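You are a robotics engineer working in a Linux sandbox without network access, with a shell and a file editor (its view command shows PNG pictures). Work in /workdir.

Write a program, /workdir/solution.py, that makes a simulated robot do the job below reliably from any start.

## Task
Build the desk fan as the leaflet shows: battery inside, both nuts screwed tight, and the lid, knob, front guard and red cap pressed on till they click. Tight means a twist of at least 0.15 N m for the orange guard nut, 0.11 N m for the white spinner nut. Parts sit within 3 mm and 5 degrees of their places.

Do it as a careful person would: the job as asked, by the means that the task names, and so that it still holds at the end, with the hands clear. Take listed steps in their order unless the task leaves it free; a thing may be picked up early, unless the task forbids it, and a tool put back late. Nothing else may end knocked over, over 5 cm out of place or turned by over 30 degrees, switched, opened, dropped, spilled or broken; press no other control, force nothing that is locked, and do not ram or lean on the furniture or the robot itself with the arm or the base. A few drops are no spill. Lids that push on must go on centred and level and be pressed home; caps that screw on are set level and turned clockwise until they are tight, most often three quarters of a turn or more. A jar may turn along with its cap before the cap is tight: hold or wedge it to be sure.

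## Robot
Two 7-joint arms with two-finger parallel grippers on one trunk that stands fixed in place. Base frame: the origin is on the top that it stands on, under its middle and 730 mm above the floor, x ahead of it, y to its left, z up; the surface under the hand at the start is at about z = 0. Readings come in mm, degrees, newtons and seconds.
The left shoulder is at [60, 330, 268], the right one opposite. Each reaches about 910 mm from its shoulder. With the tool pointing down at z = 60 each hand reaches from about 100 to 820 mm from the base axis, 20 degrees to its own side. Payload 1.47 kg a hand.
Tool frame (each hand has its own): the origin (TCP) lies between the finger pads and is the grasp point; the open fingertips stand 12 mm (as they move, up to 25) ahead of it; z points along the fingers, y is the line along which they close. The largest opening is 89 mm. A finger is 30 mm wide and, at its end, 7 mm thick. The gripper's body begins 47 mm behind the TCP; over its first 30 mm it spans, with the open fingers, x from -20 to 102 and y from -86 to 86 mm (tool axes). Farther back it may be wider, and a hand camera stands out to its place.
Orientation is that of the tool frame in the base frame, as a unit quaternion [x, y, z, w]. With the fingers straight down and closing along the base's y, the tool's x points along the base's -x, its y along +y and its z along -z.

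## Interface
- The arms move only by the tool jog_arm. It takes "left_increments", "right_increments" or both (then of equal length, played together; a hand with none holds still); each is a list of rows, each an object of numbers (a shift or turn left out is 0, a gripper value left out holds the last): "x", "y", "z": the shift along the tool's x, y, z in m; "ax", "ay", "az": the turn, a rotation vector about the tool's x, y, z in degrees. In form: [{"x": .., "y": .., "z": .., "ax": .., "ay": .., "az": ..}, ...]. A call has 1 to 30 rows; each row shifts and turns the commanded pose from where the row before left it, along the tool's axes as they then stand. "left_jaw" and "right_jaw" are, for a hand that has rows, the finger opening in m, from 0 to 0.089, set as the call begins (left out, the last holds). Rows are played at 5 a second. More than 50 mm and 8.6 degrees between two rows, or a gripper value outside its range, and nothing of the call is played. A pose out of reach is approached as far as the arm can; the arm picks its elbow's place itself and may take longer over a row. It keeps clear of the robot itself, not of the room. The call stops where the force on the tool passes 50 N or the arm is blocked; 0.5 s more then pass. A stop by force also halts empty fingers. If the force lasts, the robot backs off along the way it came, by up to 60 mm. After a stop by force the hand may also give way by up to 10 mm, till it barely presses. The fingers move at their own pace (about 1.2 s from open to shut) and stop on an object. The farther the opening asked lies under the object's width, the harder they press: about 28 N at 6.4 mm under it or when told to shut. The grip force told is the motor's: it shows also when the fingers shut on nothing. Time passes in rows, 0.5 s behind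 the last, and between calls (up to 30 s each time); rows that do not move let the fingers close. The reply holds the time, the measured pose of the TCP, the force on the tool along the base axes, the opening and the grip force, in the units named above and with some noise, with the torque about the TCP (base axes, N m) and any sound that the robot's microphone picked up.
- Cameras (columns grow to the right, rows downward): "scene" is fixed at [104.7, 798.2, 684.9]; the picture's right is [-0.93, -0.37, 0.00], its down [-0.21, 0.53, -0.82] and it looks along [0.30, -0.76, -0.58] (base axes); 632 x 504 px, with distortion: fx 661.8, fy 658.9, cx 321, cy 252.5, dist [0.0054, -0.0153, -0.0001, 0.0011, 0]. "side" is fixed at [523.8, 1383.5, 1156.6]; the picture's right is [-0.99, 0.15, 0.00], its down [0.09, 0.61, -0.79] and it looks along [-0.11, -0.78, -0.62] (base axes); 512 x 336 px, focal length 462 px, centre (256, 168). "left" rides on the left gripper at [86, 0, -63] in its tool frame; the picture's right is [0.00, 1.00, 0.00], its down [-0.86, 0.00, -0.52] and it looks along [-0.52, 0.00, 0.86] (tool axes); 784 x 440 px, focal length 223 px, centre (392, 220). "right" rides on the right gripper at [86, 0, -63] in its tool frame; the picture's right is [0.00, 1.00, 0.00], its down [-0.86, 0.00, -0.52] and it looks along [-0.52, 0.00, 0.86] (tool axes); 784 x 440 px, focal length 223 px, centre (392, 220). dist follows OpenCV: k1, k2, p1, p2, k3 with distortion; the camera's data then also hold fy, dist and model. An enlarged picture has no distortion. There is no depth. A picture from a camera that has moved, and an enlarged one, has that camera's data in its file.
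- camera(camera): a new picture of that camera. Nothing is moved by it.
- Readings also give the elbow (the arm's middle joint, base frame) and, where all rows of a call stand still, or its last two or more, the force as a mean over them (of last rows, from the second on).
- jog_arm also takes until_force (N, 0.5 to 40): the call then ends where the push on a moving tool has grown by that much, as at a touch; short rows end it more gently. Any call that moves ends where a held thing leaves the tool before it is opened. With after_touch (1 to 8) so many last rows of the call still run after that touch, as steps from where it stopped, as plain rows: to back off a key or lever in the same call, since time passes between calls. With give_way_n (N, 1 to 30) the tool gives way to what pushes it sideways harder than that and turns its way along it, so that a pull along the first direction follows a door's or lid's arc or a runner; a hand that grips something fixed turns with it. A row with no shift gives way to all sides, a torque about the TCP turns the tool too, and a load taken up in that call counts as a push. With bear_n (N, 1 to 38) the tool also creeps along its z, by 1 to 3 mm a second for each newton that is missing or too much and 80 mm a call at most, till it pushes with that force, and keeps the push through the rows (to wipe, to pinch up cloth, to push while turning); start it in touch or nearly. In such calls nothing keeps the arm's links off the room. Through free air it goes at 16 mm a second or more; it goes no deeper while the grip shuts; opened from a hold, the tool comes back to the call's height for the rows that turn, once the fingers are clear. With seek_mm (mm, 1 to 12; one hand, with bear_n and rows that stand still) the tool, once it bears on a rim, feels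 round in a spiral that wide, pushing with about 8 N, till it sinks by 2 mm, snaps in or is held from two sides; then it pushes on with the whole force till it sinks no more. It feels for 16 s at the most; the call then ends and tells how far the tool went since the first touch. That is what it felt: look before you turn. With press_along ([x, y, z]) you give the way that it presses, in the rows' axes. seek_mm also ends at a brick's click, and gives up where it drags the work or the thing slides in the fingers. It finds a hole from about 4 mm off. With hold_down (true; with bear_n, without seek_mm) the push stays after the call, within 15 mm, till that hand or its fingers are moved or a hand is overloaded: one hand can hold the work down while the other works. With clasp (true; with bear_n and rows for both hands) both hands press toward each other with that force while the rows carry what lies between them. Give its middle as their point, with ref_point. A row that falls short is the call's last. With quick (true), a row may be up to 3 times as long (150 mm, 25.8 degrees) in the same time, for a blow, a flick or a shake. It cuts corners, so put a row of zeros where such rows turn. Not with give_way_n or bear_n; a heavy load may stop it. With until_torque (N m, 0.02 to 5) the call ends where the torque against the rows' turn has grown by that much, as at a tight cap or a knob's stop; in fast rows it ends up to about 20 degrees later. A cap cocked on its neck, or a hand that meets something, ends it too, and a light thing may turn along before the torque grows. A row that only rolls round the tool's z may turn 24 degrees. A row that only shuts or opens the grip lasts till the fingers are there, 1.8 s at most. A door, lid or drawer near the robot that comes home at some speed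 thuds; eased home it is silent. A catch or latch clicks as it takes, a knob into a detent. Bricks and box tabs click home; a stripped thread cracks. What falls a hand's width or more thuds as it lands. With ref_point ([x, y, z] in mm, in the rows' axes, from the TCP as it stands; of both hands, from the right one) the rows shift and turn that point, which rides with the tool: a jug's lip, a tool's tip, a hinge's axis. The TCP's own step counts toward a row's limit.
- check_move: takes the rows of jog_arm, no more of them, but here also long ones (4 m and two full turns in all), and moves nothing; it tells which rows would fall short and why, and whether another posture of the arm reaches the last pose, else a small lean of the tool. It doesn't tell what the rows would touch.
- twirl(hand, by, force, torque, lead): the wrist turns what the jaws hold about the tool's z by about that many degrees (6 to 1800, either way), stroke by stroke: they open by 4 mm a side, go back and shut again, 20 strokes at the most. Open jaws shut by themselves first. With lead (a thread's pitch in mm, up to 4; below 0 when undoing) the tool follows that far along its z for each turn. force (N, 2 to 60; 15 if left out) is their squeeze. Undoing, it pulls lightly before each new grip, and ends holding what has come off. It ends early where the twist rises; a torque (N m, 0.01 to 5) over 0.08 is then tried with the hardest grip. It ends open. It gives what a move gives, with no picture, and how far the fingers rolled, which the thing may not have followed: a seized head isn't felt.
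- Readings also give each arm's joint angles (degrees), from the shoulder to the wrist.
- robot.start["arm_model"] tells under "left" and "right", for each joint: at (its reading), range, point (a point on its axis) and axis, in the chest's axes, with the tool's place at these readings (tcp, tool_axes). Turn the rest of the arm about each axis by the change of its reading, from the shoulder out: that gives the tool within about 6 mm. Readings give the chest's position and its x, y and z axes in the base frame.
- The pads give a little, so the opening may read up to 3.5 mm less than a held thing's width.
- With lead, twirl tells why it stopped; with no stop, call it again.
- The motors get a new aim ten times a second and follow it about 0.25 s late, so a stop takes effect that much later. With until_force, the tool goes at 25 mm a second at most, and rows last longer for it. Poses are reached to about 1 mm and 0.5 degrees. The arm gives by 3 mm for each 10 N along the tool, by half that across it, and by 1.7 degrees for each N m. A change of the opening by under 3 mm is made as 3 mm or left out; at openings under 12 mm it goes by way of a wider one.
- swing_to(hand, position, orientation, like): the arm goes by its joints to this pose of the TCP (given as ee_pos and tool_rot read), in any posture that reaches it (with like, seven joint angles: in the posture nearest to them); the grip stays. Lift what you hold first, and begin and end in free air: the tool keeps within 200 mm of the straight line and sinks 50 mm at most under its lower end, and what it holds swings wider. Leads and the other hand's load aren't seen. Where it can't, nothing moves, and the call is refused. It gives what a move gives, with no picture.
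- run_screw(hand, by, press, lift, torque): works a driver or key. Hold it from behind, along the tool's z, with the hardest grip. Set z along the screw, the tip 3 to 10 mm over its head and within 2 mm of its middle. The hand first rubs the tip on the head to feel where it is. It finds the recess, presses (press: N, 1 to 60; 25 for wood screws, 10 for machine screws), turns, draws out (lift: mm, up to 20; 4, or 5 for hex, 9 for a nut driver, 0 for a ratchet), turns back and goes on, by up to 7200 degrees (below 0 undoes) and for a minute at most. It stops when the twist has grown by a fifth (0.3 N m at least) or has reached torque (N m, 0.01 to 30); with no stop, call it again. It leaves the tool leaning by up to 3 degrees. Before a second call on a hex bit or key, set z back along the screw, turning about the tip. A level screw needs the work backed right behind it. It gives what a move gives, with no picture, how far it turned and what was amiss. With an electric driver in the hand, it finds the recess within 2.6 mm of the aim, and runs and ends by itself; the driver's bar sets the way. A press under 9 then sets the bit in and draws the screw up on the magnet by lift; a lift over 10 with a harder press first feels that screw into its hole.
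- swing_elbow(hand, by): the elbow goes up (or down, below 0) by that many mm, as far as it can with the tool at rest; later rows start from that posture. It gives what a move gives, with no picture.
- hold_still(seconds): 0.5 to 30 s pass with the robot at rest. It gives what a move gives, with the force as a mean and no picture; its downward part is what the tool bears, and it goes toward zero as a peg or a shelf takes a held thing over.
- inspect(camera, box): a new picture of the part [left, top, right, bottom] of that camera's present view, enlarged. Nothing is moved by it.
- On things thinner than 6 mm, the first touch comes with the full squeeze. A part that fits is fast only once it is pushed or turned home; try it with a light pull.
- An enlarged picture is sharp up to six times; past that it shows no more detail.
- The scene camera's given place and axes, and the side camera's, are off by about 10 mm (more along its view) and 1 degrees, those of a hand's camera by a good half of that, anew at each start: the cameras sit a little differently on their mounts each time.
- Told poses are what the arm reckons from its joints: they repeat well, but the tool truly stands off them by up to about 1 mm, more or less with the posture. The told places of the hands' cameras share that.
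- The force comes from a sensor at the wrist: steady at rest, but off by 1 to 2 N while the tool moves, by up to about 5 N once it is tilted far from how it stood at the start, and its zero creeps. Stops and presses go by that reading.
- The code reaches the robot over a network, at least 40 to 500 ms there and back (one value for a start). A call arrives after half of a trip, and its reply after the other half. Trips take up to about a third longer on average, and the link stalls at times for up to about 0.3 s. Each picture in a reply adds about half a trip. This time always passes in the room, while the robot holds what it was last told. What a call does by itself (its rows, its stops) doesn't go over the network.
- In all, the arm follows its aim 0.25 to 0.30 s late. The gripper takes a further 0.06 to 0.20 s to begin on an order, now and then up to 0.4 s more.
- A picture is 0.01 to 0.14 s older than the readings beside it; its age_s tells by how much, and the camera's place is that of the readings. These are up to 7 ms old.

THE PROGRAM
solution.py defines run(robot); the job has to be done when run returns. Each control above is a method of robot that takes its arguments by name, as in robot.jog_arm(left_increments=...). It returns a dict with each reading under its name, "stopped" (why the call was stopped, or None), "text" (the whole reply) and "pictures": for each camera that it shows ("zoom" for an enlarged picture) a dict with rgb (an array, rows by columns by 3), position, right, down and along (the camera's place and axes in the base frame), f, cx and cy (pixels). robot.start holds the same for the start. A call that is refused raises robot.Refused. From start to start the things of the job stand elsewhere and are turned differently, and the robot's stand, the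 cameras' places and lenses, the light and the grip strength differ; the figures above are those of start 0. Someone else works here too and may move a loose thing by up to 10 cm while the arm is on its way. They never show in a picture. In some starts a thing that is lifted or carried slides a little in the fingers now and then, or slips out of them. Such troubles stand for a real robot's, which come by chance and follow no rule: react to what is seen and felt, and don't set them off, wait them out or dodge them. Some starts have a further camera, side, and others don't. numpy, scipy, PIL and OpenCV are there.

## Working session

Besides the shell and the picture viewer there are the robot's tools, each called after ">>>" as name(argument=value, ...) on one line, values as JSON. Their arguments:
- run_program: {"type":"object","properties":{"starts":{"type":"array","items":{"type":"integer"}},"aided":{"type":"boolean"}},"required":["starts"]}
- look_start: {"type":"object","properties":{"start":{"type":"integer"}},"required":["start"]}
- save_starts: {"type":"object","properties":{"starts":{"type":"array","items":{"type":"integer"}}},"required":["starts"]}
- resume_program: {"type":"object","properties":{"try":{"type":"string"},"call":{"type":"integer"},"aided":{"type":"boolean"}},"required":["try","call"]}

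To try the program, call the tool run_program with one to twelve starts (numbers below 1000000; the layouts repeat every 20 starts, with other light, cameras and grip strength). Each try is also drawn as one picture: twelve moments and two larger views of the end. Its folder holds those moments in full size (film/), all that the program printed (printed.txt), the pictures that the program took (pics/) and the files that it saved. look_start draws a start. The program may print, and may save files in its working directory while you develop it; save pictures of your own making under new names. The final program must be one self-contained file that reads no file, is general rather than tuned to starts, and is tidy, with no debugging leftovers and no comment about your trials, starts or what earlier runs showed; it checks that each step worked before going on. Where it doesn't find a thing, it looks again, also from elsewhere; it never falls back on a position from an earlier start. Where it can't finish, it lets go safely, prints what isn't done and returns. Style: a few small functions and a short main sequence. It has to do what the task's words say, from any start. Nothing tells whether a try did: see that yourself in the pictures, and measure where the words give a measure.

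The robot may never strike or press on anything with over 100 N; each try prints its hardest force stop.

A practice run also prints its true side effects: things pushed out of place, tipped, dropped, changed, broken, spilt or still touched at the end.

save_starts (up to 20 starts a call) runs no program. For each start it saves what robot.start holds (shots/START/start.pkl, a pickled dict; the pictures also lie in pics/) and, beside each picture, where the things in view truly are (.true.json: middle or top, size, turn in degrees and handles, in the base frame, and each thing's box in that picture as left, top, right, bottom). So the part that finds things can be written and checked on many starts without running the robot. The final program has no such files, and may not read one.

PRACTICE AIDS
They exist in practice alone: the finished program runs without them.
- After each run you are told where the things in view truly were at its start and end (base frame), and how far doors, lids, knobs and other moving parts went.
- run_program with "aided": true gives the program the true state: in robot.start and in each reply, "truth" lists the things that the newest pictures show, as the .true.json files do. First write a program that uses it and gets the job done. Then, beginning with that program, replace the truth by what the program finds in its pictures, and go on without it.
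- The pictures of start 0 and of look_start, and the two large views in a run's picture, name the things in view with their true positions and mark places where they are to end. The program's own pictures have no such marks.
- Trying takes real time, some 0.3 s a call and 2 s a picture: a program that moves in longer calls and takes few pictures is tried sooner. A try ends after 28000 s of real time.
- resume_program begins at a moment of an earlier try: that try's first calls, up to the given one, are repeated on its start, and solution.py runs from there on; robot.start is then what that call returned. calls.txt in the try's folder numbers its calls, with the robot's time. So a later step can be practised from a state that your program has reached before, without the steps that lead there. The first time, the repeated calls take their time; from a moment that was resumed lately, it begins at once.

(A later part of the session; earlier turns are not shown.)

```bash
cd /workdir && ls && ls src src_v10 && diff -r src src_v10 | head -300
```

```text
__pycache__
build.sh
col.py
dev.py
g1.py
g2.py
g3.py
g4.py
geo.py
lg.sh
lib0.py
m.png
mont.py
mz.py
o1.txt
o2.txt
obs.pkl
pics
pk.py
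prm_l0.json
prm_r0.json
refit.py
refit2.py
rep2.py
replay.py
rl.sh
rp.py
runs
shots
sm.sh
sm2.sh
solution.py
solution_025.py
solution_final1.py
solution_final2.py
solution_final3.py
src
src_draft
src_v10
src_v2
src_v3
src_v4
src_v5
src_v6
src_v7
src_v8
src_v9
st67.pkl
start0
state115.pkl
t1.py
t10.py
t11.py
t12.py
t13.py
t14.py
t15.py
t16.py
t17.py
t18.py
t19.py
t2.py
t20.py
t21.py
t3.py
t30.py
t31.py
t32.py
t33.py
t34.py
t35.py
t36.py
t37.py
t38.py
t39.py
t4.py
t40.py
t41.py
t42.py
t43.py
t44.py
t5.py
t6.py
t7.py
t8.py
t9.py
t_vis.py
tr.py
v
src:
a_geom.py
b_parts.py
c_vision.py
d_hand.py
e_exp.py
e_exp2.py
e_work.py
f_bias.py
f_drop.py
f_look.py
f_right.py
f_try.py
tmp.py
y_bay.py
y_inject.py
z_debug.py

src_v10:
a_geom.py
b_parts.py
c_vision.py
d_hand.py
e_exp.py
e_exp2.py
e_work.py
f_bias.py
f_drop.py
f_look.py
f_right.py
f_try.py
tmp.py
y_inject.py
z_debug.py
diff -r src/a_geom.py src_v10/a_geom.py
67,74c67,70
<     corners, counts = np.array([[-x, -y], [x, -y], [x, y], [-x, y]]) / 2 + at, np.resize(n, 4)
<     runs = np.repeat(np.roll(corners, -1, 0) - corners, counts, 0)
<     shares = np.concatenate([np.linspace(trim, 1 - trim, count) for count in counts])[:, None]
<     return edge(np.repeat(corners, counts, 0) + shares * runs, runs / norm(runs, axis=1, keepdims=True), z, kind, rounding)
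< 
< 
< def block(x, y, z, rounding, **sampling):
<     return [rect(x, y, z, 'top', rounding, **sampling), rect(x, y, 0, 'underside', rounding, **sampling)]
---
>     corners = np.array([[-x, -y], [x, -y], [x, y], [-x, y]]) / 2 + at
>     runs = np.roll(corners, -1, 0) - corners
>     xy = (corners[:, None] + np.linspace(trim, 1 - trim, n)[:, None] * runs[:, None]).reshape(-1, 2)
>     return edge(xy, np.repeat(runs / norm(runs, axis=1, keepdims=True), n, 0), z, kind, rounding)
diff -r src/b_parts.py src_v10/b_parts.py
52,55c52,56
< BATTERY = Part('battery', 'green', slab(70, 37), 14, 40, 19, block(70.3, 37.2, 19, 4.6), period=180, bulk=[rect(70, 37, 19, trim=0)],
<                width=37, tips=8, slack=4, seat=(*BAY, 9.5, 90), onto=BASE, entry=25, rest=2.5, lowest=6.5)
< HELD_BATTERY = replace(BATTERY, edges=block(70.3, 37.2, 19, 4.6, n=(80, 20), trim=.09))
< ENDWISE_BATTERY = replace(BATTERY, width=70, turn=90, slack=8)
---
> BATTERY = Part('battery', 'green', slab(70, 37), 14, 40, 19,
>                [rect(70.3, 37.2, 19, 'top', 4.6), rect(70.3, 37.2, 0, 'underside', 4.6)], period=180, bulk=[rect(70, 37, 19, trim=0)],
>                width=37, tips=12, slack=4, seat=(*BAY, 9.5, 90), onto=BASE, entry=25, rest=2.5, lowest=2.5)
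> SUNK_BATTERY = replace(BATTERY, edges=BATTERY.edges[:1])
> ENDWISE_BATTERY = replace(BATTERY, width=70, tips=8, turn=90, slack=8)
57c58,59
< EDGEWISE_BATTERY = replace(ENDWISE_BATTERY, height=37, tips=26, edges=block(70.3, 19, 37.2, 4.6), quarters=[(18.5, 9.5)])
---
> EDGEWISE_BATTERY = replace(ENDWISE_BATTERY, height=37, tips=26, quarters=[(18.5, 9.5)],
>                            edges=[rect(70.3, 19, 37.2, 'top', 4.6), rect(70.3, 19, 0, 'underside', 4.6)])
78c80
<            width=38, tips=5.5, seat=(*SHAFT, 188, 0), onto=FRONT_GUARD, entry=7, rest=2, clicks=True)
---
>            width=38, tips=9, seat=(*SHAFT, 188, 0), onto=FRONT_GUARD, entry=7, rest=2, clicks=True)
diff -r src/e_work.py src_v10/e_work.py
140,146c140,143
<     def visible(self, part, pose, holder=None):
<         """The little that the fingers leave of the battery's sides has to count for more, and only its top shows down in its bay."""
<         if part is not BATTERY:
<             return part
<         shown = BATTERY if holder is None else HELD_BATTERY
<         sunk = norm((pose - self.seat(part))[:2, 3]) < 15 and pose[2, 3] < 35
<         return replace(shown, edges=shown.edges[:1]) if sunk else shown
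---
>     def visible(self, part, pose):
>         """Only the battery's top shows once it is down in its bay."""
>         sunk = part is BATTERY and norm((pose - self.seat(part))[:2, 3]) < 15 and pose[2, 3] < 35
>         return SUNK_BATTERY if sunk else part
155c152
<         part = self.visible(part, guess, holder)
---
>         part = self.visible(part, guess)
301,315d297
<     def lift_out(self, part):
<         """Centre a part that hangs in its bay with the fingers just over the rim, then take it and put it back on the tray."""
<         hand, self.places[part.name] = self.hand, raised(self.seat(part), part.lowest - 1.5)
<         grasp = self.best_grasp(part, leans=[0])
<         low = self.places[part.name] @ grasp
<         hand.travel(raised(low, 45), jaw=part.width + 30)
<         hand.align(raised(low, 14))
<         hand.grip(part.width - 3)
<         hand.grip(part.width + 8)
<         hand.feel(low)
<         hand.take(part)
<         hand.move(raised(low, 30), step=5)
<         self.held = inv(grasp)
<         self.put_down(part)
< 
360c342
<             if self.seated(part, max(part.rest, part.lowest)):
---
>             if self.seated(part, part.rest):
422,423c404
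<         off = inv(self.seat(part)) @ self.places[part.name]
<         if norm(off[:2, 3]) < 20:
---
>         if norm((self.places[part.name] - self.seat(part))[:2, 3]) < 20:
426,428d406
<             if part is BATTERY and not self.seated(part, part.rest) and off[2, 3] < 19 and abs(wrap(yaw_of(off), 180)) < 10:
<                 self.lift_out(part)
<                 self.find(part)
Only in src: y_bay.py
diff -r src/z_debug.py src_v10/z_debug.py
47c47
<     _NOTES.append(dict(call=_N['call'], kind=kind, part=name, quarters=len(part.quarters), sunk=part.name == 'battery' and len(part.edges) == 1, shut=part is SHUT_BASE, guess=guess, pose=pose, q=q, truth=tr[0] if tr else None, **more))
---
>     _NOTES.append(dict(call=_N['call'], kind=kind, part=name, quarters=len(part.quarters), sunk=part is SUNK_BATTERY, shut=part is SHUT_BASE, guess=guess, pose=pose, q=q, truth=tr[0] if tr else None, **more))
```

```bash
cd /workdir && cat src/e_work.py
```

```text
# ---------------------------------------------------------------- the work

# Slacks for a fit; the last two are in the axes of a tool that holds the part.
FLAT, LEVEL, FREE, CENTRED, SLID = (6, 6, 0, 0, 0, 6), (6, 6, 6, 0, 0, 6), (6, 6, 6, 8, 8, 6), (0, 3, 0, 0, 0, 3), (0, 3, 6, 0, 0, 3)
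# The slanting camera sees a seat a little too near; this shift of the tool makes up for it.
AIM = frame((-.4, -.25, 0))
# Where the hand stands to calibrate its camera: x and y from the base, height and turn.
VANTAGES = [(-15, 70, 270, 0), (-15, -70, 270, 0), (-60, 0, 160, 90), (15, -70, 270, 180), (15, 70, 270, 180), (-60, 0, 160, 270)]
# Where it searches from (x and y from the base, and turn), and where it looks (half depth, half width, height, by outline).
LOOKOUTS = [(0, 0, 0), (0, 200, 0), (15, 200, 180), (15, 0, 180), (0, -120, 0), (15, -120, 180)]
SEARCHES = [(200, 480, TRAY_Z, False), (160, 90, 37, True), (200, 480, 40, False),
            (170, 170, 105, False), (170, 170, 150, False), (170, 170, 190, False), (320, 680, 0, False)]
# The tray's rim and the plane in front of the leaflet's stand, as seen from the base.
TRAY, LEAFLET = (300, 760, (30, 0)), 215
SURROUNDINGS = np.r_[rect(*TRAY[:2], 4, at=TRAY[2], n=80, trim=0)[:, 0], [(LEAFLET, y, 100) for y in range(-500, 600, 10)]]


class Unfinished(Exception):
    """The job cannot go on."""


def around(radius, n):
    return [frame((radius * np.cos(a), radius * np.sin(a), 0)) for a in np.arange(n) * 4 * np.pi / n]


def best_fit(view, part, guesses, slack, reach=4.):
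    return max((fit([view], part, guess, slack, reach)[:2] for guess in guesses), key=lambda found: found[1], default=(None, 0))


def explanations(guess, holder, far):
    """The ways in which a part may have moved as it lies or is held, the simplest first: a slack, and poses to start from."""
    sunk = lambda pose: [raised(pose, -by) for by in (0, 4, 8)]
    if holder is None:
        return [(FLAT, [upright(guess)]), (LEVEL, sunk(upright(guess))), (FREE, [guess])]
    tips, angles = backed(holder, -20), range(-12, 13, 3) if far else []
    pivoted = [tips @ frame(tilt=angle * axis) @ inv(tips) @ guess for axis in np.eye(2) for angle in angles if angle]
    return [(CENTRED, [guess]), (SLID, sunk(guess)), (LEVEL, [guess]), (FREE, [guess, *pivoted])]


def explain(views, part, guess, holder=None):
    """The simplest pose near a guess that explains the pictures, and how well they can be explained at all."""
    fits = []
    for far in (False, True):
        fits += [(rank, *fit(views, part, start, slack, 10 if far else 4, holder)[:2])
                 for rank, (slack, starts) in enumerate(explanations(guess, holder, far)) for start in starts]
        fits = [found for found in fits if found[1][2, 3] > TRAY_Z - 9]
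        best = max((found[2] for found in fits), default=0)
        if best > .85:
            break
    return min(fits, key=lambda found: (found[2] < best - .15, found[0], -found[2]), default=(0, guess))[1], best


def label_shows(view, battery):
    x, y = np.meshgrid(np.arange(-26, 26, .5), np.arange(-12, 12, .5))
    face = view.sample(view.project(apply(battery, np.dstack([x, y, x * 0 + BATTERY.height])))[0])
    return abs(np.diff(face[..., 0])).mean() > .025 * face[..., 1].mean()


def identify(view, part, guess):
    """The first of a part's postures that explains a picture about as well as any, and its pose."""
    guesses = upright(guess), upright(explain([view], part, guess)[0])
    turned = lambda lying: [guess @ frame(yaw=yaw) for guess in guesses for yaw in range(0, lying.period or 1, 20)]
    fits = [(lying, *best_fit(view, lying, turned(lying), LEVEL, 6)) for lying in POSTURES[part]]
    lying, pose, _ = next(found for found in fits if found[2] > max(other[2] for other in fits) - .1)
    return FLIPPED_BATTERY if lying is BATTERY and not label_shows(view, pose) else lying, pose


def glimpse_base(view, middle, half):
    """The base as a camera sees it whose place is only roughly known."""
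    guesses = [guess for z in (-12, TRAY_Z, 20) for guess in spot(view, BASE, middle, half, z, count=1)]
    pose, matched = best_fit(view, BASE, guesses, (5, 5, 15, 0, 0, 3), 8)
    return pose if matched > .4 else None


class Bench:
    """The two hands, and what is known of the fan and its parts."""

    def __init__(self, robot):
        self.hands = [Hand(robot, 'left'), Hand(robot, 'right')]
        self.hand, self.held, self.blocked = self.hands[1], None, []
        self.base, self.places, self.homes, self.fitted = frame((330, 0, TRAY_Z)), {}, {}, []

    def use(self, hand):
        if hand is not self.hand:
            self.hand.park()
        self.hand = hand

    def turn_to(self, part):
        """Use the nearer arm, unless the part lies right at its foot."""
        distance = lambda hand: norm(self.places[part.name][:2, 3] - hand.shoulder)
        self.use(min(self.hands, key=lambda hand: (distance(hand) < 135, distance(hand))))

    def seat(self, part):
        return self.base @ frame(part.seat[:3], part.seat[3])

    def seated(self, part, above):
        pose = self.places[part.name]
        error = (pose - self.seat(part))[:3, 3]
        return norm(error[:2]) < 6 and -6 < error[2] + part.radius * np.radians(tilt_of(pose)) < above + 3

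    # Finding things

    def lookouts(self):
        for x, y, yaw in LOOKOUTS:
            self.hand.travel(tool(self.base[:3, 3] + (x, y * self.hand.sign, 285), yaw))
            yield self.hand.look()

    def calibrate(self, base):
        """See the base from all sides, from far and near, to learn how the camera truly sits on the hand."""
        hand, views, rough = self.hand, [], []
        for x, y, z, yaw in VANTAGES:
            hand.travel(tool((base[0, 3] + x, base[1, 3] + y * hand.sign, z), yaw * hand.sign))
            views.append(hand.look(BASE, base, 35))
            if z == TRAVEL_Z:
                rough.append((glimpse_base(views[-1], base[:2, 3], 45), views[-1].camera[:3, :3]))
                if rough[-1][0] is None:
                    return False
        base = np.mean([seen for seen, _ in rough], 0)
        base = frame([*base[:2, 3], TRAY_Z], yaw_of(base))
        shift = frame(np.mean([(base - seen)[:3, 3] @ axes for seen, axes in rough], 0))
        for view in views:
            view.camera = view.camera @ shift
        base, matched, nudge = fit(views, BASE, base, FLAT, camera_slack=(5, 5, 5, 1, 1, 1))
        if matched > .6:
            self.base, hand.mount = base, hand.mount @ shift @ nudge
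        return matched > .6

    def survey(self):
        for hand in self.hands:
            self.use(hand)
            glimpses = (glimpse_base(view, (350, 0), (130, 400)) for view in self.lookouts())
            if not any(self.calibrate(base) for base in glimpses if base is not None):
                raise Unfinished('the base was not found')
        for part in PARTS:
            self.find(part)
        self.homes = dict(self.places)

    def visible(self, part, pose, holder=None):
        """The little that the fingers leave of the battery's sides has to count for more, and only its top shows down in its bay."""
        if part is not BATTERY:
            return part
        shown = BATTERY if holder is None else HELD_BATTERY
        sunk = norm((pose - self.seat(part))[:2, 3]) < 15 and pose[2, 3] < 35
        return replace(shown, edges=shown.edges[:1]) if sunk else shown

    def settled(self, pose):
        """A part that seems to be near the tray or the table is taken to lie on it."""
        floor = TRAY_Z * slab(*TRAY)(*(inv(self.base) @ pose)[:2, 3])
        return raised(pose, floor - pose[2, 3]) if pose[2, 3] < floor + 8 else pose

    def measure(self, part, guess, holder=None, least=.65):
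        """A part's pose in a new picture, in which at least so much of its edges has to match."""
        part = self.visible(part, guess, holder)
        pose, matched = explain([self.hand.look(part, guess)], part, guess, holder)
        if matched < least:
            raise Setback(f'the {part.name} is not where it was expected')
        self.places[part.name] = pose
        return pose

    def examine(self, part, guess):
        """How well a part shows near a guess, its posture and its pose. Off the tray, a second picture from aside gives its height."""
        hand, lying, pose = self.hand, self.visible(part, guess), guess
        plausible = lambda: norm((pose - guess)[:3, 3]) < 45 and (inv(self.base) @ pose)[0, 3] < LEAFLET - 15
        view = hand.look(lying, guess, 15)
        if lying in POSTURES:
            lying, pose = identify(view, lying, guess)
        pose, matched = explain([view], lying, self.settled(pose))
        if matched > .65 and plausible() and (pose[2, 3] > TRAY_Z + 8 or SHUT_BASE.shape(*(inv(self.base) @ pose)[:2, 3])):
            hand.rise()
            views, aside = [hand.look(lying, pose)], frame((0, 60 * hand.sign, 0))
            hand.move(aside @ hand.pose)
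            views.append(hand.look(lying, pose, 25))
            hand.move(inv(aside) @ hand.pose)
            pose, matched = explain(views, lying, pose)
        return matched * plausible(), lying, pose

    def guesses(self, part):
        """Where a part was last, then what looks like it on the tray, on top of the fan and on the table."""
        if part.name in self.places:
            yield self.places[part.name]
        for view in self.lookouts():
            for depth, width, z, outline in SEARCHES:
                yield from spot(view, part, self.base[:2, 3] + (200 - depth, 0), (depth, width), z, outline)

    def find(self, part):
        """Take the first sure sighting of a part, else the best one. Returns its posture."""
        best = .65, None, None
        for guess in self.guesses(part):
            best = max(best, self.examine(part, guess), key=lambda sighting: sighting[0])
            if best[0] > part.sure:
                break
        if best[1] is None:
            raise Unfinished(f'the {part.name} was not found')
        _, lying, self.places[part.name] = best
        return lying

    def sight(self, anchor):
        """Correct the fan's place by one of its parts."""
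        seat = self.seat(anchor)
        guesses = [shift @ seat for shift in around(0, 1) + around(3.5, 7) + around(7, 13)]
        pose, matched = best_fit(self.hand.look(anchor, seat, 18), anchor, guesses, FLAT)
        if matched < .38:
            for guess in spot(self.hand.look(), anchor, seat[:2, 3], 130, seat[2, 3], count=1):
                pose, matched = best_fit(self.hand.look(anchor, guess), anchor, [guess, guess @ frame(yaw=180)], FLAT)
        if matched < .38:
            raise Setback(f'the {anchor.name} is not where it was expected')
        self.base = pose if anchor.name == 'base' else frame((pose - seat)[:3, 3]) @ self.base

    # Picking up and putting down

    def obstacles(self, but):
        things = [(part, self.seat(part) if part is BASE or part in self.fitted else self.places[part.name])
                  for part in [BASE] + PARTS if part.name != but.name]
        return [apply(self.base, SURROUNDINGS), *(ring(65, 200, at=hand.shoulder)[:, 0] for hand in self.hands),
                *(apply(pose, np.concatenate([*part.edges, *part.bulk])[:, 0]) for part, pose in things)]

    def merit(self, part, pose, obstacles):
        """High for a pose with room round the hand, that is easy for the arm and has not been found blocked."""
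        rooms = clearances(pose, part.width + 14, obstacles)
        failures = sum(np.allclose(pose[:3], blocked[:3], atol=[.1, .1, .1, 8]) for blocked in self.blocked)
        return (3 * np.minimum(rooms - 3, 0).sum() + min(*rooms, 15) + min(*rooms, 40) / 10
                - self.hand.strain(pose) - 20 * failures)

    def best_grasp(self, part, leans=(0, -8, 8, -15, 15, -24, 24)):
        """The pose of the tool in the part's frame that leaves the most room, there and at the seat."""
        obstacles, place = self.obstacles(part), self.places[part.name]
        grasps = [frame(yaw=yaw + part.turn) @ pinch(part, (0, side, part.tips + max(15 * np.sin(np.radians(abs(lean))) - 1.5, 0)), lean)
                  for lean in leans for yaw in range(0, 360, part.period or 15) for side in {part.offset, -part.offset}]
        seats = [self.seat(part) @ frame(yaw=yaw) for yaw in range(0, 360, part.period or 90)]
        return max(grasps, key=lambda grasp: self.merit(part, place @ grasp, obstacles)
                   + max(self.merit(part, seat @ grasp, obstacles) for seat in seats) / (2 if part.period else 5))

    def reach_for(self, part, grasp):
        """Bring the open fingers round a part, checking its place on the way."""
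        hand, planned = self.hand, self.places[part.name]
        place = self.measure(part, planned)
        if norm((place - planned)[:3, 3]) > 8:
            raise Setback(f'the {part.name} has moved')
        hand.align(backed(place @ grasp, part.height - part.tips + 8))
        if hand.feel(place @ grasp):
            self.blocked.append(place @ grasp)
            raise Setback(f'the fingers met something beside the {part.name}')
        if norm((self.measure(part, place, least=.5) - place)[:3, 3]) > 3:  # the fingers now shade it
            raise Setback(f'the {part.name} has moved')

    def pick(self, part):
        hand, grasp = self.hand, self.best_grasp(part)
        above = backed(self.places[part.name] @ grasp, 45)
        if min(clearances(above, part.width + 14, self.obstacles(part))) < 0:
            raise Setback(f'there is no room to take the {part.name}')
        hand.travel(above, jaw=part.width + 14)
        self.reach_for(part, grasp)
        place = self.places[part.name]
        if place[2, 3] < TRAY_Z + 3:
            self.homes[part.name] = upright(place)
        hand.take(part)
        lifted = backed(hand.pose, 30)
        hand.move(backed(hand.pose, 4))  # the strain of the grip lets off
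        if hand.move(lifted, step=5, until_force=4.5):
            hand.feel(place @ grasp)
            raise Setback(f'the {part.name} is caught')
        self.held = inv(backed(hand.pose, -30)) @ place
        self.check_hold(part)

    def check_hold(self, part):
        hand = self.hand
        if not hand.holds(part):
            raise Setback(f'the {part.name} slipped out of the fingers')
        pose = self.measure(part, hand.pose @ self.held, hand.pose)
        self.held = inv(hand.pose) @ pose

    def let_go(self, part):
        hand, self.held = self.hand, None
        hand.release(part)
        if hand.xyz[2] < TRAVEL_Z - 25:
            hand.move(backed(hand.pose, 25), step=10, settle=0)
            hand.move(backed(hand.pose, 20), jaw=max(hand.width, part.width + 14))

    def put_down(self, part):
        """Set what the hand may still hold on the part's place on the tray, and draw back."""
        if self.held is not None:
            self.places[part.name] = home = self.homes[part.name]
            if self.hand.width > .5 and self.hand.squeeze > 3:
                self.hand.travel(raised(home @ inv(self.held), 25))
                self.hand.feel(raised(home @ inv(self.held), -4))
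        self.let_go(part)

    def make_room(self):
        """If the fingers cannot get at the battery's sides, take it by its ends and set it aside."""
        obstacles, place = self.obstacles(BATTERY), self.places[BATTERY.name]
        grasp = self.best_grasp(BATTERY)
        room = lambda pose: min(clearances(pose @ grasp, BATTERY.width + 14, obstacles))
        if room(place) < 1 and not self.seated(BATTERY, 20):
            self.pick(ENDWISE_BATTERY)
            spots = [shift @ frame((*place[:2, 3], TRAY_Z), yaw_of(place)) for radius in (20, 35, 50) for shift in around(radius, 15)]
            self.homes[BATTERY.name] = max(spots, key=lambda pose: min(room(pose), 10, *clearances(pose @ inv(self.held), 84, obstacles)))
            self.put_down(ENDWISE_BATTERY)

    def lift_out(self, part):
        """Centre a part that hangs in its bay with the fingers just over the rim, then take it and put it back on the tray."""
        hand, self.places[part.name] = self.hand, raised(self.seat(part), part.lowest - 1.5)
        grasp = self.best_grasp(part, leans=[0])
        low = self.places[part.name] @ grasp
        hand.travel(raised(low, 45), jaw=part.width + 30)
        hand.align(raised(low, 14))
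        hand.grip(part.width - 3)
        hand.grip(part.width + 8)
        hand.feel(low)
        hand.take(part)
        hand.move(raised(low, 30), step=5)
        self.held = inv(grasp)
        self.put_down(part)

    def free_spot(self, part):
        """A place on the table past the tray's end where the hand has room to lean towards and away from its shoulder."""
        hand, obstacles = self.hand, self.obstacles(part)
        grid = [(x, y * hand.sign, -TRAY_Z) for x in range(-70, 170, 20) for y in (460, 485, 510)]
        spots = [frame(xyz, hand.heading(frame(xyz)) + yaw) for xyz in apply(self.base, grid) for yaw in range(130, 231, 25)]
        return max(spots, key=lambda spot: sum(self.merit(part, spot @ pinch(part, (0, 0, 10), lean), obstacles) for lean in (-30, 0, 60)))

    def stand_up(self, part):
        """Carry a part that has fallen over to a free spot, and tip it there by quarter turns."""
        hand, spot = self.hand, self.free_spot(part)
        self.pick(part)
        self.homes[part.name] = spot @ frame(yaw=-yaw_of(inv(self.held) @ FINGERS_DOWN))
        self.put_down(part)
        for before, after in part.quarters:
            grasp = pinch(part, (after - 12, 0, 9.5), -30)
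            tipped = spot @ frame((0, 0, after), tilt=(0, 90)) @ raised(grasp, -before)
            hand.move(raised(spot @ grasp, 12))
            hand.feel(spot @ grasp)
            hand.take(part)
            hand.move(raised(spot @ grasp, 15))
            hand.move(raised(tipped, 15))
            hand.feel(raised(tipped, -2))
            hand.grip(part.width + 14)
        hand.move(spot @ pinch(part, (0, 0, 60), 0))
        hand.lift_elbow()

    # Fitting

    def set_on(self, part):
        """Lower the held part onto its seat; where it lands on a rim, lift it a little and try close by, anew at each rim."""
        hand, obstacles = self.hand, self.obstacles(part)
        turn = max((frame(yaw=yaw) for yaw in range(0, 360, part.period or 15)),
                   key=lambda turn: self.merit(part, self.seat(part) @ turn @ inv(self.held), obstacles))
        goal = lambda above: raised(self.seat(part) @ turn @ inv(self.held) @ AIM, above)
        hand.travel(goal(TRAVEL_Z - goal(0)[2, 3]))
        self.check_hold(part)
        self.sight(part.onto)
        hand.move(goal(part.entry + 12))
        self.check_hold(part)
        shifts, above, tries = around(0, 1) + around(.8, 5) + around(1.4, 5) + around(2, 5), part.entry, 0
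        for _ in shifts:
            hand.align(shifts[tries] @ goal(above + 3), self.held[:3, 3])
            hand.feel(shifts[tries] @ goal(part.lowest))
            self.check_hold(part)
            if self.seated(part, max(part.rest, part.lowest)):
                return
            pose = self.places[part.name]
            height = (pose - self.seat(part))[2, 3]
            before, above = above, min(height + part.radius * np.radians(tilt_of(pose)), part.entry + 2)
            tries = 0 if above < before - 5 else tries + 1
            hand.move(raised(hand.pose, above + 3 - height), step=5)
        raise Setback(f'the {part.name} did not go onto its seat')

    def press(self, part):
        """Press on the part's top with shut fingers."""
        hand = self.hand
        top = apply(self.places[part.name], (0, 0, part.height + fingertip(0)))
        obstacles = self.obstacles(part)
        top = max((tool(top, yaw) for yaw in range(0, 360, 15)), key=lambda pose: self.merit(part, pose, obstacles))
        hand.grip(0)
        (hand.move if norm((top - hand.pose)[:2, 3]) < 40 else hand.travel)(raised(top, 25))
        hand.align(raised(top, 8))
        hand.feel(raised(top, -6))
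        hand.press()
        hand.move(raised(top, 30), jaw=part.width + 14)

    def tighten(self, part):
        hand, grasp = self.hand, self.best_grasp(part, leans=[0])
        above = raised(self.places[part.name] @ grasp, 45)
        (hand.move if norm((above - hand.pose)[:2, 3]) < 40 else hand.travel)(above, jaw=part.width + 14)
        self.reach_for(part, grasp)
        for _ in range(4):
            stopped = hand.read(hand.call('twirl', hand=hand.side, by=1080, lead=1., torque=part.torque))['stopped']
            if stopped:
                break
        hand.move(raised(hand.pose, 45))
        shift = (self.measure(part, self.seat(part)) - self.seat(part))[:2, 3]
        if 'the torque asked for' not in (stopped or '') or not self.seated(part, 0):
            raise Setback(f'the {part.name} did not come tight')
        self.base = frame((*shift, 0)) @ self.base  # the twisting may have nudged the fan

    def place(self, part):
        self.turn_to(part)
        if part is BATTERY:
            self.make_room()
        self.pick(part)
        self.set_on(part)
        self.let_go(part)
        self.measure(part, self.places[part.name])
        if not self.seated(part, part.rest):
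            raise Setback(f'the {part.name} does not sit right')

    def recover(self, part):
        """Free the hand, find out anew where the part and its neighbours are, and stand it up if it has fallen over."""
        self.hand.lift_elbow()
        self.put_down(part)
        lying = self.find(part)
        for loose in PARTS[PARTS.index(part) + 1:]:
            if norm((self.places[loose.name] - self.places[part.name])[:3, 3]) < loose.radius + part.radius + 50:
                with suppress(Unfinished):
                    self.find(loose)
        if lying.quarters:
            self.turn_to(part)
            self.stand_up(lying)
            if self.find(part).quarters:
                raise Setback(f'the {part.name} does not stand upright')
        off = inv(self.seat(part)) @ self.places[part.name]
        if norm(off[:2, 3]) < 20:
            self.hand.rise()
            self.sight(BASE if part in (BATTERY, LID) else SHUT_BASE)
            if part is BATTERY and not self.seated(part, part.rest) and off[2, 3] < 19 and abs(wrap(yaw_of(off), 180)) < 10:
                self.lift_out(part)
                self.find(part)

    def build(self, part):
        heard = lambda: sum(hand.clicks for hand in self.hands)
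        before = heard()
        clicked = lambda: part.clicks and heard() > before
        for attempt in range(8):
            try:
                if attempt:
                    self.recover(part)
                if not self.seated(part, part.rest):
                    self.place(part)
                if part.torque:
                    self.tighten(part)
                if part.clicks and not clicked():
                    self.press(part)
                if clicked() or not part.clicks:
                    return
            except Setback:
                if clicked():
                    return self.let_go(part)
        self.put_down(part)
        raise Unfinished(f'the {part.name} could not be fitted')


def run(robot):
    bench = Bench(robot)
    try:
        bench.survey()
        for part in PARTS:
            bench.build(part)
            bench.fitted.append(part)
    except (Unfinished, Setback) as why:
        print(f'Not done: {", ".join(part.name for part in PARTS if part not in bench.fitted)}, because {why}.')
    with suppress(Setback):
        bench.hand.park()
```

```bash
cd /workdir && cat src/d_hand.py src/b_parts.py; cat src/y_bay.py
```

```text
# ---------------------------------------------------------------- moving

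FINGERS_DOWN = np.diag([-1., 1., -1., 1.])
SHOULDER = np.array([60., 330.])
TRAVEL_Z = 270.
STILL = [{'z': 0.}]


class Setback(Exception):
    """A step went wrong; it may be tried again."""


def tool(xyz, yaw):
    """Fingers down; at yaw 0 they close along y and the camera is on the robot's side."""
    return frame(xyz, yaw) @ FINGERS_DOWN


def raised(pose, by):
    return frame((0, 0, by)) @ pose


def backed(pose, by):
    return pose @ frame((0, 0, -by))


def fingertip(opening):
    """How far the fingertips stand ahead of the TCP: they swing on 55 mm links."""
    return np.sqrt(55 ** 2 - (opening / 2 - 9) ** 2) - 30


def pinch(part, tips, lean):
    """The tool with its fingertips at a place, spanning a part along y and leaning about that line."""
    return backed(tool(tips, 0) @ frame(tilt=(0, lean)), fingertip(part.width))


def clearances(pose, opening, things):
    """How far each thing, given by points, stays from a hand that comes to a pose along its z."""
    tips, half = fingertip(opening), opening / 2
    # Fingertips, fingers, links, body, the box on its back, and the camera: x from, x to, half width, z of the front.
    boxes = np.array([(-16, 16, half + 7, tips), (-16, 16, half + 14, tips - 8), (-14, 14, half + 25, -12),
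                      (-8, 8, 58 + opening / 3, -30), (-38, 38, 52, -44), (-56, 0, 17, -76), (0, 110, 15, -60)])
    x, y, z = apply(inv(pose), np.concatenate(things)).T[:, :, None]
    outside = np.array([np.maximum(boxes[:, 0] - x, x - boxes[:, 1]), abs(y) - boxes[:, 2], 4 * (z - boxes[:, 3])])
    gaps = (norm(np.maximum(outside, 0), axis=0) + np.minimum(outside.max(0), 0)).min(1)
    return np.minimum.reduceat(gaps, np.cumsum([0, *map(len, things[:-1])]))


def camera_of(picture):
    return np.r_[np.c_[picture['right'], picture['down'], picture['along'], picture['position']], [[0, 0, 0, 1]]]


class Hand:
    def __init__(self, robot, side):
        self.robot, self.side, self.sign = robot, side, 1 if side == 'left' else -1
        self.shoulder, self.clicks = SHOULDER * (1, self.sign), 0
        self.read(robot.start)
        self.lens = robot.start['pictures'][side]
        self.mount = self.told_mount = inv(self.pose) @ camera_of(self.lens)

    def call(self, control, **arguments):
        try:
            reply = getattr(self.robot, control)(**arguments)
        except self.robot.Refused as why:
            raise Setback(f'{control} was refused: {why}')
        self.clicks += 'snap' in reply['text'].partition('heard:')[2]
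        return reply

    def read(self, reply):
        self.pose = frame(reply[self.side + '_ee_pos'])
        self.pose[:3, :3] = Rotation.from_quat(reply[self.side + '_tool_rot']).as_matrix()
        self.width, self.squeeze = reply[self.side + '_grip_width'], reply[self.side + '_grip_force']
        self.force = np.array(reply[self.side + '_wrist_force'])
        self.joints = reply[self.side + '_joint angles']
        return reply

    @property
    def xyz(self):
        return self.pose[:3, 3].copy()

    def heading(self, pose):
        return np.degrees(np.arctan2(*(pose[:2, 3] - self.shoulder)[::-1]))

    def wrist(self, pose):
        """How far the wrist is turned from the middle of its range, which ends with the camera facing the shoulder."""
        return wrap(yaw_of(pose @ FINGERS_DOWN) - self.heading(pose) - 180)

    def strain(self, pose):
        """How awkward a pose is: the wrist near the end of its range, the arm folded or stretched, the tool leaning."""
        wrist, reach = abs(self.wrist(pose)), norm(backed(pose, 247)[:2, 3] - self.shoulder)
        return (max(wrist - 110, 0) / 2 + wrist / 100 + max(215 - reach, reach - 620, 0) / 2 + max(320 - reach, 0) / 50
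                + tilt_of(pose @ FINGERS_DOWN) / 3)

    def jog(self, rows, jaw=None, **options):
        if jaw is not None:
            options[self.side + '_jaw'] = float(np.clip(jaw, 0, 89)) / 1000
        return self.read(self.call('jog_arm', **{self.side + '_increments': rows}, **options))

    def move(self, goal, step=45., jaw=None, settle=2, **options):
        """Go straight to a pose, turning the way round that the wrist allows. True if a touch ended it."""
        wrist, joint = self.wrist(self.pose), self.sign * self.joints[6]
        if abs(wrist) > 100:
            wrist = joint + wrap(wrist - joint)
        turn = self.wrist(goal) - wrist + self.heading(goal) - self.heading(self.pose)
        lean = Rotation.from_matrix((frame(yaw=-turn) @ goal @ inv(self.pose))[:3, :3]).as_rotvec(degrees=True)
        shift = goal[:3, 3] - self.xyz
        n = int(np.ceil(max(norm(shift) / step, (abs(turn) + norm(lean)) / 8.3, 1)))
        share = np.cumsum(np.r_[0, .4, np.ones(n - 1), .4, .2]) / n
        start = Rotation.from_matrix(self.pose[:3, :3])
        path = [Rotation.from_euler('z', turn * s, degrees=True) * Rotation.from_rotvec(lean * s, degrees=True) * start for s in share]
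        steps = [(*a.inv().apply(shift * s / 1000), *(a.inv() * b).as_rotvec(degrees=True))
                 for a, b, s in zip(path, path[1:], np.diff(share))]
        rows = [dict(zip(('x', 'y', 'z', 'ax', 'ay', 'az'), map(float, s))) for s in steps] + STILL * settle
        for first in range(0, len(rows), 30):
            stopped = self.jog(rows[first:first + 30], jaw, **options)['stopped']
            if stopped and 'as much as was asked' in stopped:
                return True
            if stopped:
                raise Setback(stopped)
        if norm(goal[:3, 3] - self.xyz) > 15 and settle:
            raise Setback('the hand fell short of its goal')

    def feel(self, goal):
        """Go slowly, and stop at a touch."""
        return self.move(goal, step=3, until_force=4.5)

    def align(self, goal, point=(0, 0, 0)):
        """The joints move in small jerks: try again till a point that rides with the tool stands right."""
        for _ in range(5):
            if self.move(goal, step=5, until_force=6) or norm((apply(self.pose, point) - apply(goal, point))[:2]) < .35:
                break

    def rise(self):
        if self.xyz[2] < TRAVEL_Z - 5:
            self.move(backed(self.pose, TRAVEL_Z - self.xyz[2]), settle=0)

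    def travel(self, goal, jaw=None):
        """Go up, across and down."""
        self.rise()
        if goal[2, 3] < TRAVEL_Z - 5:
            self.move(backed(goal, TRAVEL_Z - goal[2, 3]), jaw=jaw, settle=0)
        self.move(goal, jaw=jaw)

    def park(self):
        self.travel(tool((320, 420 * self.sign, 290), -90 * self.sign))

    def grip(self, opening):
        self.jog(STILL * 8, opening)

    def holds(self, part):
        return -3.5 < self.width - part.width < 2.5

    def take(self, part):
        self.grip(part.width - 9)
        if not self.holds(part):
            raise Setback(f'the fingers did not close on the {part.name}')

    def release(self, part):
        """Open as far as the part needs, and on if the fingers still press on something."""
        if self.width < part.width + part.slack:
            self.grip(part.width + part.slack)
        if self.squeeze > 3:
            self.grip(self.width + 10)

    def lift_elbow(self):
        with suppress(Setback):
            self.read(self.call('swing_elbow', hand=self.side, by=250))

    def press(self):
        """Push on in small steps till something clicks, then take the steps back."""
        clicks, unloaded = self.clicks, self.force[2]
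        for steps in range(1, 25):
            if self.jog([{'z': .0005}] * 3 + STILL * 2)['stopped']:
                return
            if self.clicks > clicks or self.force[2] - unloaded > 46:
                break
        self.jog([{'z': -.0005 * steps}] * 3 + STILL * 2)

    def look(self, part=None, pose=None, margin=10.):
        """A picture of the hand's camera, enlarged round a part if one is given."""
        size = np.array(self.lens['rgb'].shape[1::-1])
        box = np.r_[0, 0, size]
        if part:
            q = apply(inv(self.pose @ self.mount) @ pose, np.concatenate(part.edges)[:, 0])
            scale = self.lens['f'] / np.maximum(q[:, 2:], 1)
            uv = q[:, :2] * scale + [self.lens['cx'], self.lens['cy']]
            low, high = np.clip((uv - margin * scale).min(0), 0, size), np.clip((uv + margin * scale).max(0), 0, size)
            half = max(((high - low) / size).max(), 1 / 6) * size / 2
            middle = np.clip((low + high) / 2, half, size - half)
            box = np.r_[middle - half, middle + half]
        picture = self.call('inspect', camera=self.side, box=[int(round(b)) for b in box])['pictures']['zoom']
        self.pose[:3, :3] = (camera_of(picture) @ inv(self.told_mount))[:3, :3]
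        view = View(picture, self.pose @ self.mount)
        for side in (1, -1):
            view.hide(apply(self.pose, [(x, side * (self.width / 2 + y), z) for x in (-16, 16) for y in (-1, 13)
                                        for z in (-40, fingertip(self.width) + 1)]))
        return view


# ---------------------------------------------------------------- the kit
# Lengths are in mm. Each part has its origin in the middle of its underside.

@dataclass(frozen=True, eq=False)
class Part:
    name: str
    colour: str
    shape: object       # its plan
    level: float        # the height at which the plan is seen
    radius: float
    height: float
    edges: list
    period: int = 0     # the turn after which it looks the same, 0 if it is round
    sure: float = .88   # the share of its edges that has to match for a search to end
    bulk: list = ()     # further outlines that the hand has to keep clear of
    width: float = 0    # what the fingers span,
    tips: float = 0     # how high their tips stand,
    offset: float = 0   # how far from the middle,
    turn: float = 0     # how they are turned,
    slack: float = 8    # and how far they may open at the seat
    seat: tuple = (0, 0, 0, 0)  # x, y, z and turn on the base
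    onto: object = None  # what it is aimed at
    entry: float = 0    # how far over the seat it may first touch,
    rest: float = 0     # how far over it it lies before it is pressed or screwed home,
    lowest: float = -3  # and how low the hand goes in feeling for it
    clicks: bool = False
    torque: float = 0
    quarters: list = ()  # if it has fallen over: the height of its middle before and after each quarter turn that stands it up


def postures(part, wall, *marks):
    """A round part upside down, upright and on its side. The marks on its underside and its wall show once it has fallen over."""
    def tipped(by, shift, edges, **changes):
        turn = frame(tilt=(0, by))[:3, :3]
        return replace(part, edges=[edge @ turn.T + np.pad([shift], ((0, 4), (0, 0))) for edge in (*part.edges, *edges)], **changes)
    r, half = part.width / 2, part.height / 2
    return [tipped(180, (0, 0, part.height), marks, tips=4, quarters=[(half, r), (r, half)]), part,
            tipped(-90, (half, 0, r), (*marks, wall), tips=r - 7, quarters=[(r, half)], height=2 * r, period=360)]


BAY, PIN, SHAFT = (-61.6, 21.9), (-61.4, -52.), (67.7, 0.)
BODY = [rect(215.3, 156.1, 33.4, 'top', 1, n=40), rect(215, 155.9, 3.6, 'foot', n=40),
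        ring(32.2, 105.6, 'top', 1.8, SHAFT), ring(7, 128, at=SHAFT, n=20)]

BASE = Part('base', 'pale', lambda x, y: slab(215, 156)(x, y) & ~slab(62, 68, BAY)(x, y), 33, 133, 162,
            BODY + [rect(66.1, 72, 31.3, 'underside', at=BAY)], period=360,
            bulk=[rect(215, 156, 33.4, n=40, trim=0), ring(3, 162, at=SHAFT, n=4)])
SHUT_BASE = replace(BASE, shape=slab(215, 156),
                    edges=BODY + [rect(73.9, 79.3, 38.2, 'top', 1.4, BAY), rect(73.9, 79.3, 34.4, 'underside', 1.4, BAY)])
BATTERY = Part('battery', 'green', slab(70, 37), 14, 40, 19, block(70.3, 37.2, 19, 4.6), period=180, bulk=[rect(70, 37, 19, trim=0)],
               width=37, tips=8, slack=4, seat=(*BAY, 9.5, 90), onto=BASE, entry=25, rest=2.5, lowest=6.5)
HELD_BATTERY = replace(BATTERY, edges=block(70.3, 37.2, 19, 4.6, n=(80, 20), trim=.09))
ENDWISE_BATTERY = replace(BATTERY, width=70, turn=90, slack=8)
FLIPPED_BATTERY = replace(ENDWISE_BATTERY, quarters=[(9.5, 18.5), (18.5, 9.5)])
EDGEWISE_BATTERY = replace(ENDWISE_BATTERY, height=37, tips=26, edges=block(70.3, 19, 37.2, 4.6), quarters=[(18.5, 9.5)])
LID = Part('lid', 'pale', slab(80, 74), 8, 55, 19,
           [rect(79.3, 73.9, 8.7, 'top', 1.4), rect(79.3, 73.9, 4.9, 'underside', 1.4), rect(33.4, 11.8, 19, 'top', 1.8, n=8)], period=180,
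           bulk=[rect(79, 74, 8.7, trim=0)], width=12, tips=10.5, seat=(*BAY, 29.5, 90), onto=BASE, entry=5, rest=3, clicks=True)
KNOB = Part('knob', 'yellow', disc(14), 12, 14, 17, [ring(13.55, 17.4, 'top', 2.7), ring(13.55, 0, 'underside')],
            width=27, tips=5, seat=(*PIN, 34.5, 0), onto=SHUT_BASE, entry=11, rest=2, clicks=True)
REAR_GUARD = Part('rear guard', 'pale', band(80, 87), 38, 87, 40,
                  [ring(86.2, 40, n=120), ring(82.2, 40, n=120), ring(32, 3), ring(14.3, 3)],
                  sure=.7, width=4, tips=31, offset=84, seat=(*SHAFT, 105.4, 0), onto=SHUT_BASE, entry=19, rest=3)
GUARD_RIM = replace(REAR_GUARD, edges=REAR_GUARD.edges[:2])
GUARD_NUT = Part('guard nut', 'orange', band(14, 22), 12, 22, 14, [ring(22, 14.2), ring(14.2, 14.2), ring(22, .3, 'underside')],
                 width=44, tips=4, seat=(*SHAFT, 108.2, 0), onto=REAR_GUARD, entry=16, rest=6, torque=.22)
BLADE = Part('blade', 'blue', vanes, 11, 72, 22, [ring(14, 22), ring(3.3, 22, n=24), ring(14, 0, 'underside', n=24)], period=120,
             bulk=[cover(vanes, 20, range(30, 71, 8))],
             sure=.7, width=28, tips=15.5, seat=(*SHAFT, 128, -90), onto=GUARD_NUT, entry=34)
SPINNER = Part('spinner nut', 'pale', disc(12), 17, 13, 21, [ring(13.1, 18.5, 'top', 2.7), ring(13.1, .5, 'underside')],
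               width=26, tips=4, seat=(*SHAFT, 150, 0), onto=BLADE, entry=12, rest=6, torque=.16)
FRONT_GUARD = Part('front guard', 'blue', band(82, 90), 10, 90, 57,
                   [ring(22, 57), ring(8.45, 57, n=30), ring(90, 12, n=120), ring(82.4, 12, n=120)], bulk=[ring(80, 40), ring(52, 52)],
                   sure=.7, width=44, tips=47.5, seat=(*SHAFT, 138, 0), onto=GUARD_RIM, entry=8, rest=2, clicks=True)
CAP = Part('red cap', 'red', disc(19), 13, 19, 18, [ring(19, 16.6, 'top', 2.1), ring(19.1, 7.1, 'underside')],
           width=38, tips=5.5, seat=(*SHAFT, 188, 0), onto=FRONT_GUARD, entry=7, rest=2, clicks=True)
PARTS = [BATTERY, LID, KNOB, REAR_GUARD, GUARD_NUT, BLADE, SPINNER, FRONT_GUARD, CAP]
POSTURES = {BATTERY: [BATTERY, EDGEWISE_BATTERY],
            KNOB: postures(KNOB, flanks(13.55, 1, 15), ring(3.5, 0, 'below', n=40)),
            SPINNER: postures(SPINNER, flanks(13.1, 2, 16), ring(3.3, 0, 'below', n=40)),
            CAP: postures(CAP, flanks(19, 8, 15), ring(6.5, 0, 'below', n=40), ring(19.1, 7.1, 'below'))}

# ---- practice only: leave the battery askew in the bay, then let the recovery work
_old = pickle.loads(__import__('base64').b64decode(_STATE))
_i = Bench.__init__
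def _i3(b, robot):
    _i(b, robot)
    for h, (told, mount, _) in zip(b.hands, _old['hands']):
        pic = robot.camera(camera=h.side)['pictures'][h.side]
        h.told_mount = inv(h.pose) @ camera_of(pic); h.mount = h.told_mount @ inv(told) @ mount
    h = b.hand
    h.move(frame(OFFSET) @ h.pose)
    h.feel(raised(h.pose, -30)); h.grip(41); h.move(raised(h.pose, 60)); h.grip(51)
    robot.camera(camera='left'); log('TRUTH', [(t['centre'], t['yaw'], t['tilt']) for t in robot.camera(camera='left').get('truth', []) if 'pack' in t['name']])
Bench.__init__ = _i3
_b = Bench.build; Bench.build = lambda b, p: _b(b, p) if p is BATTERY else None
```

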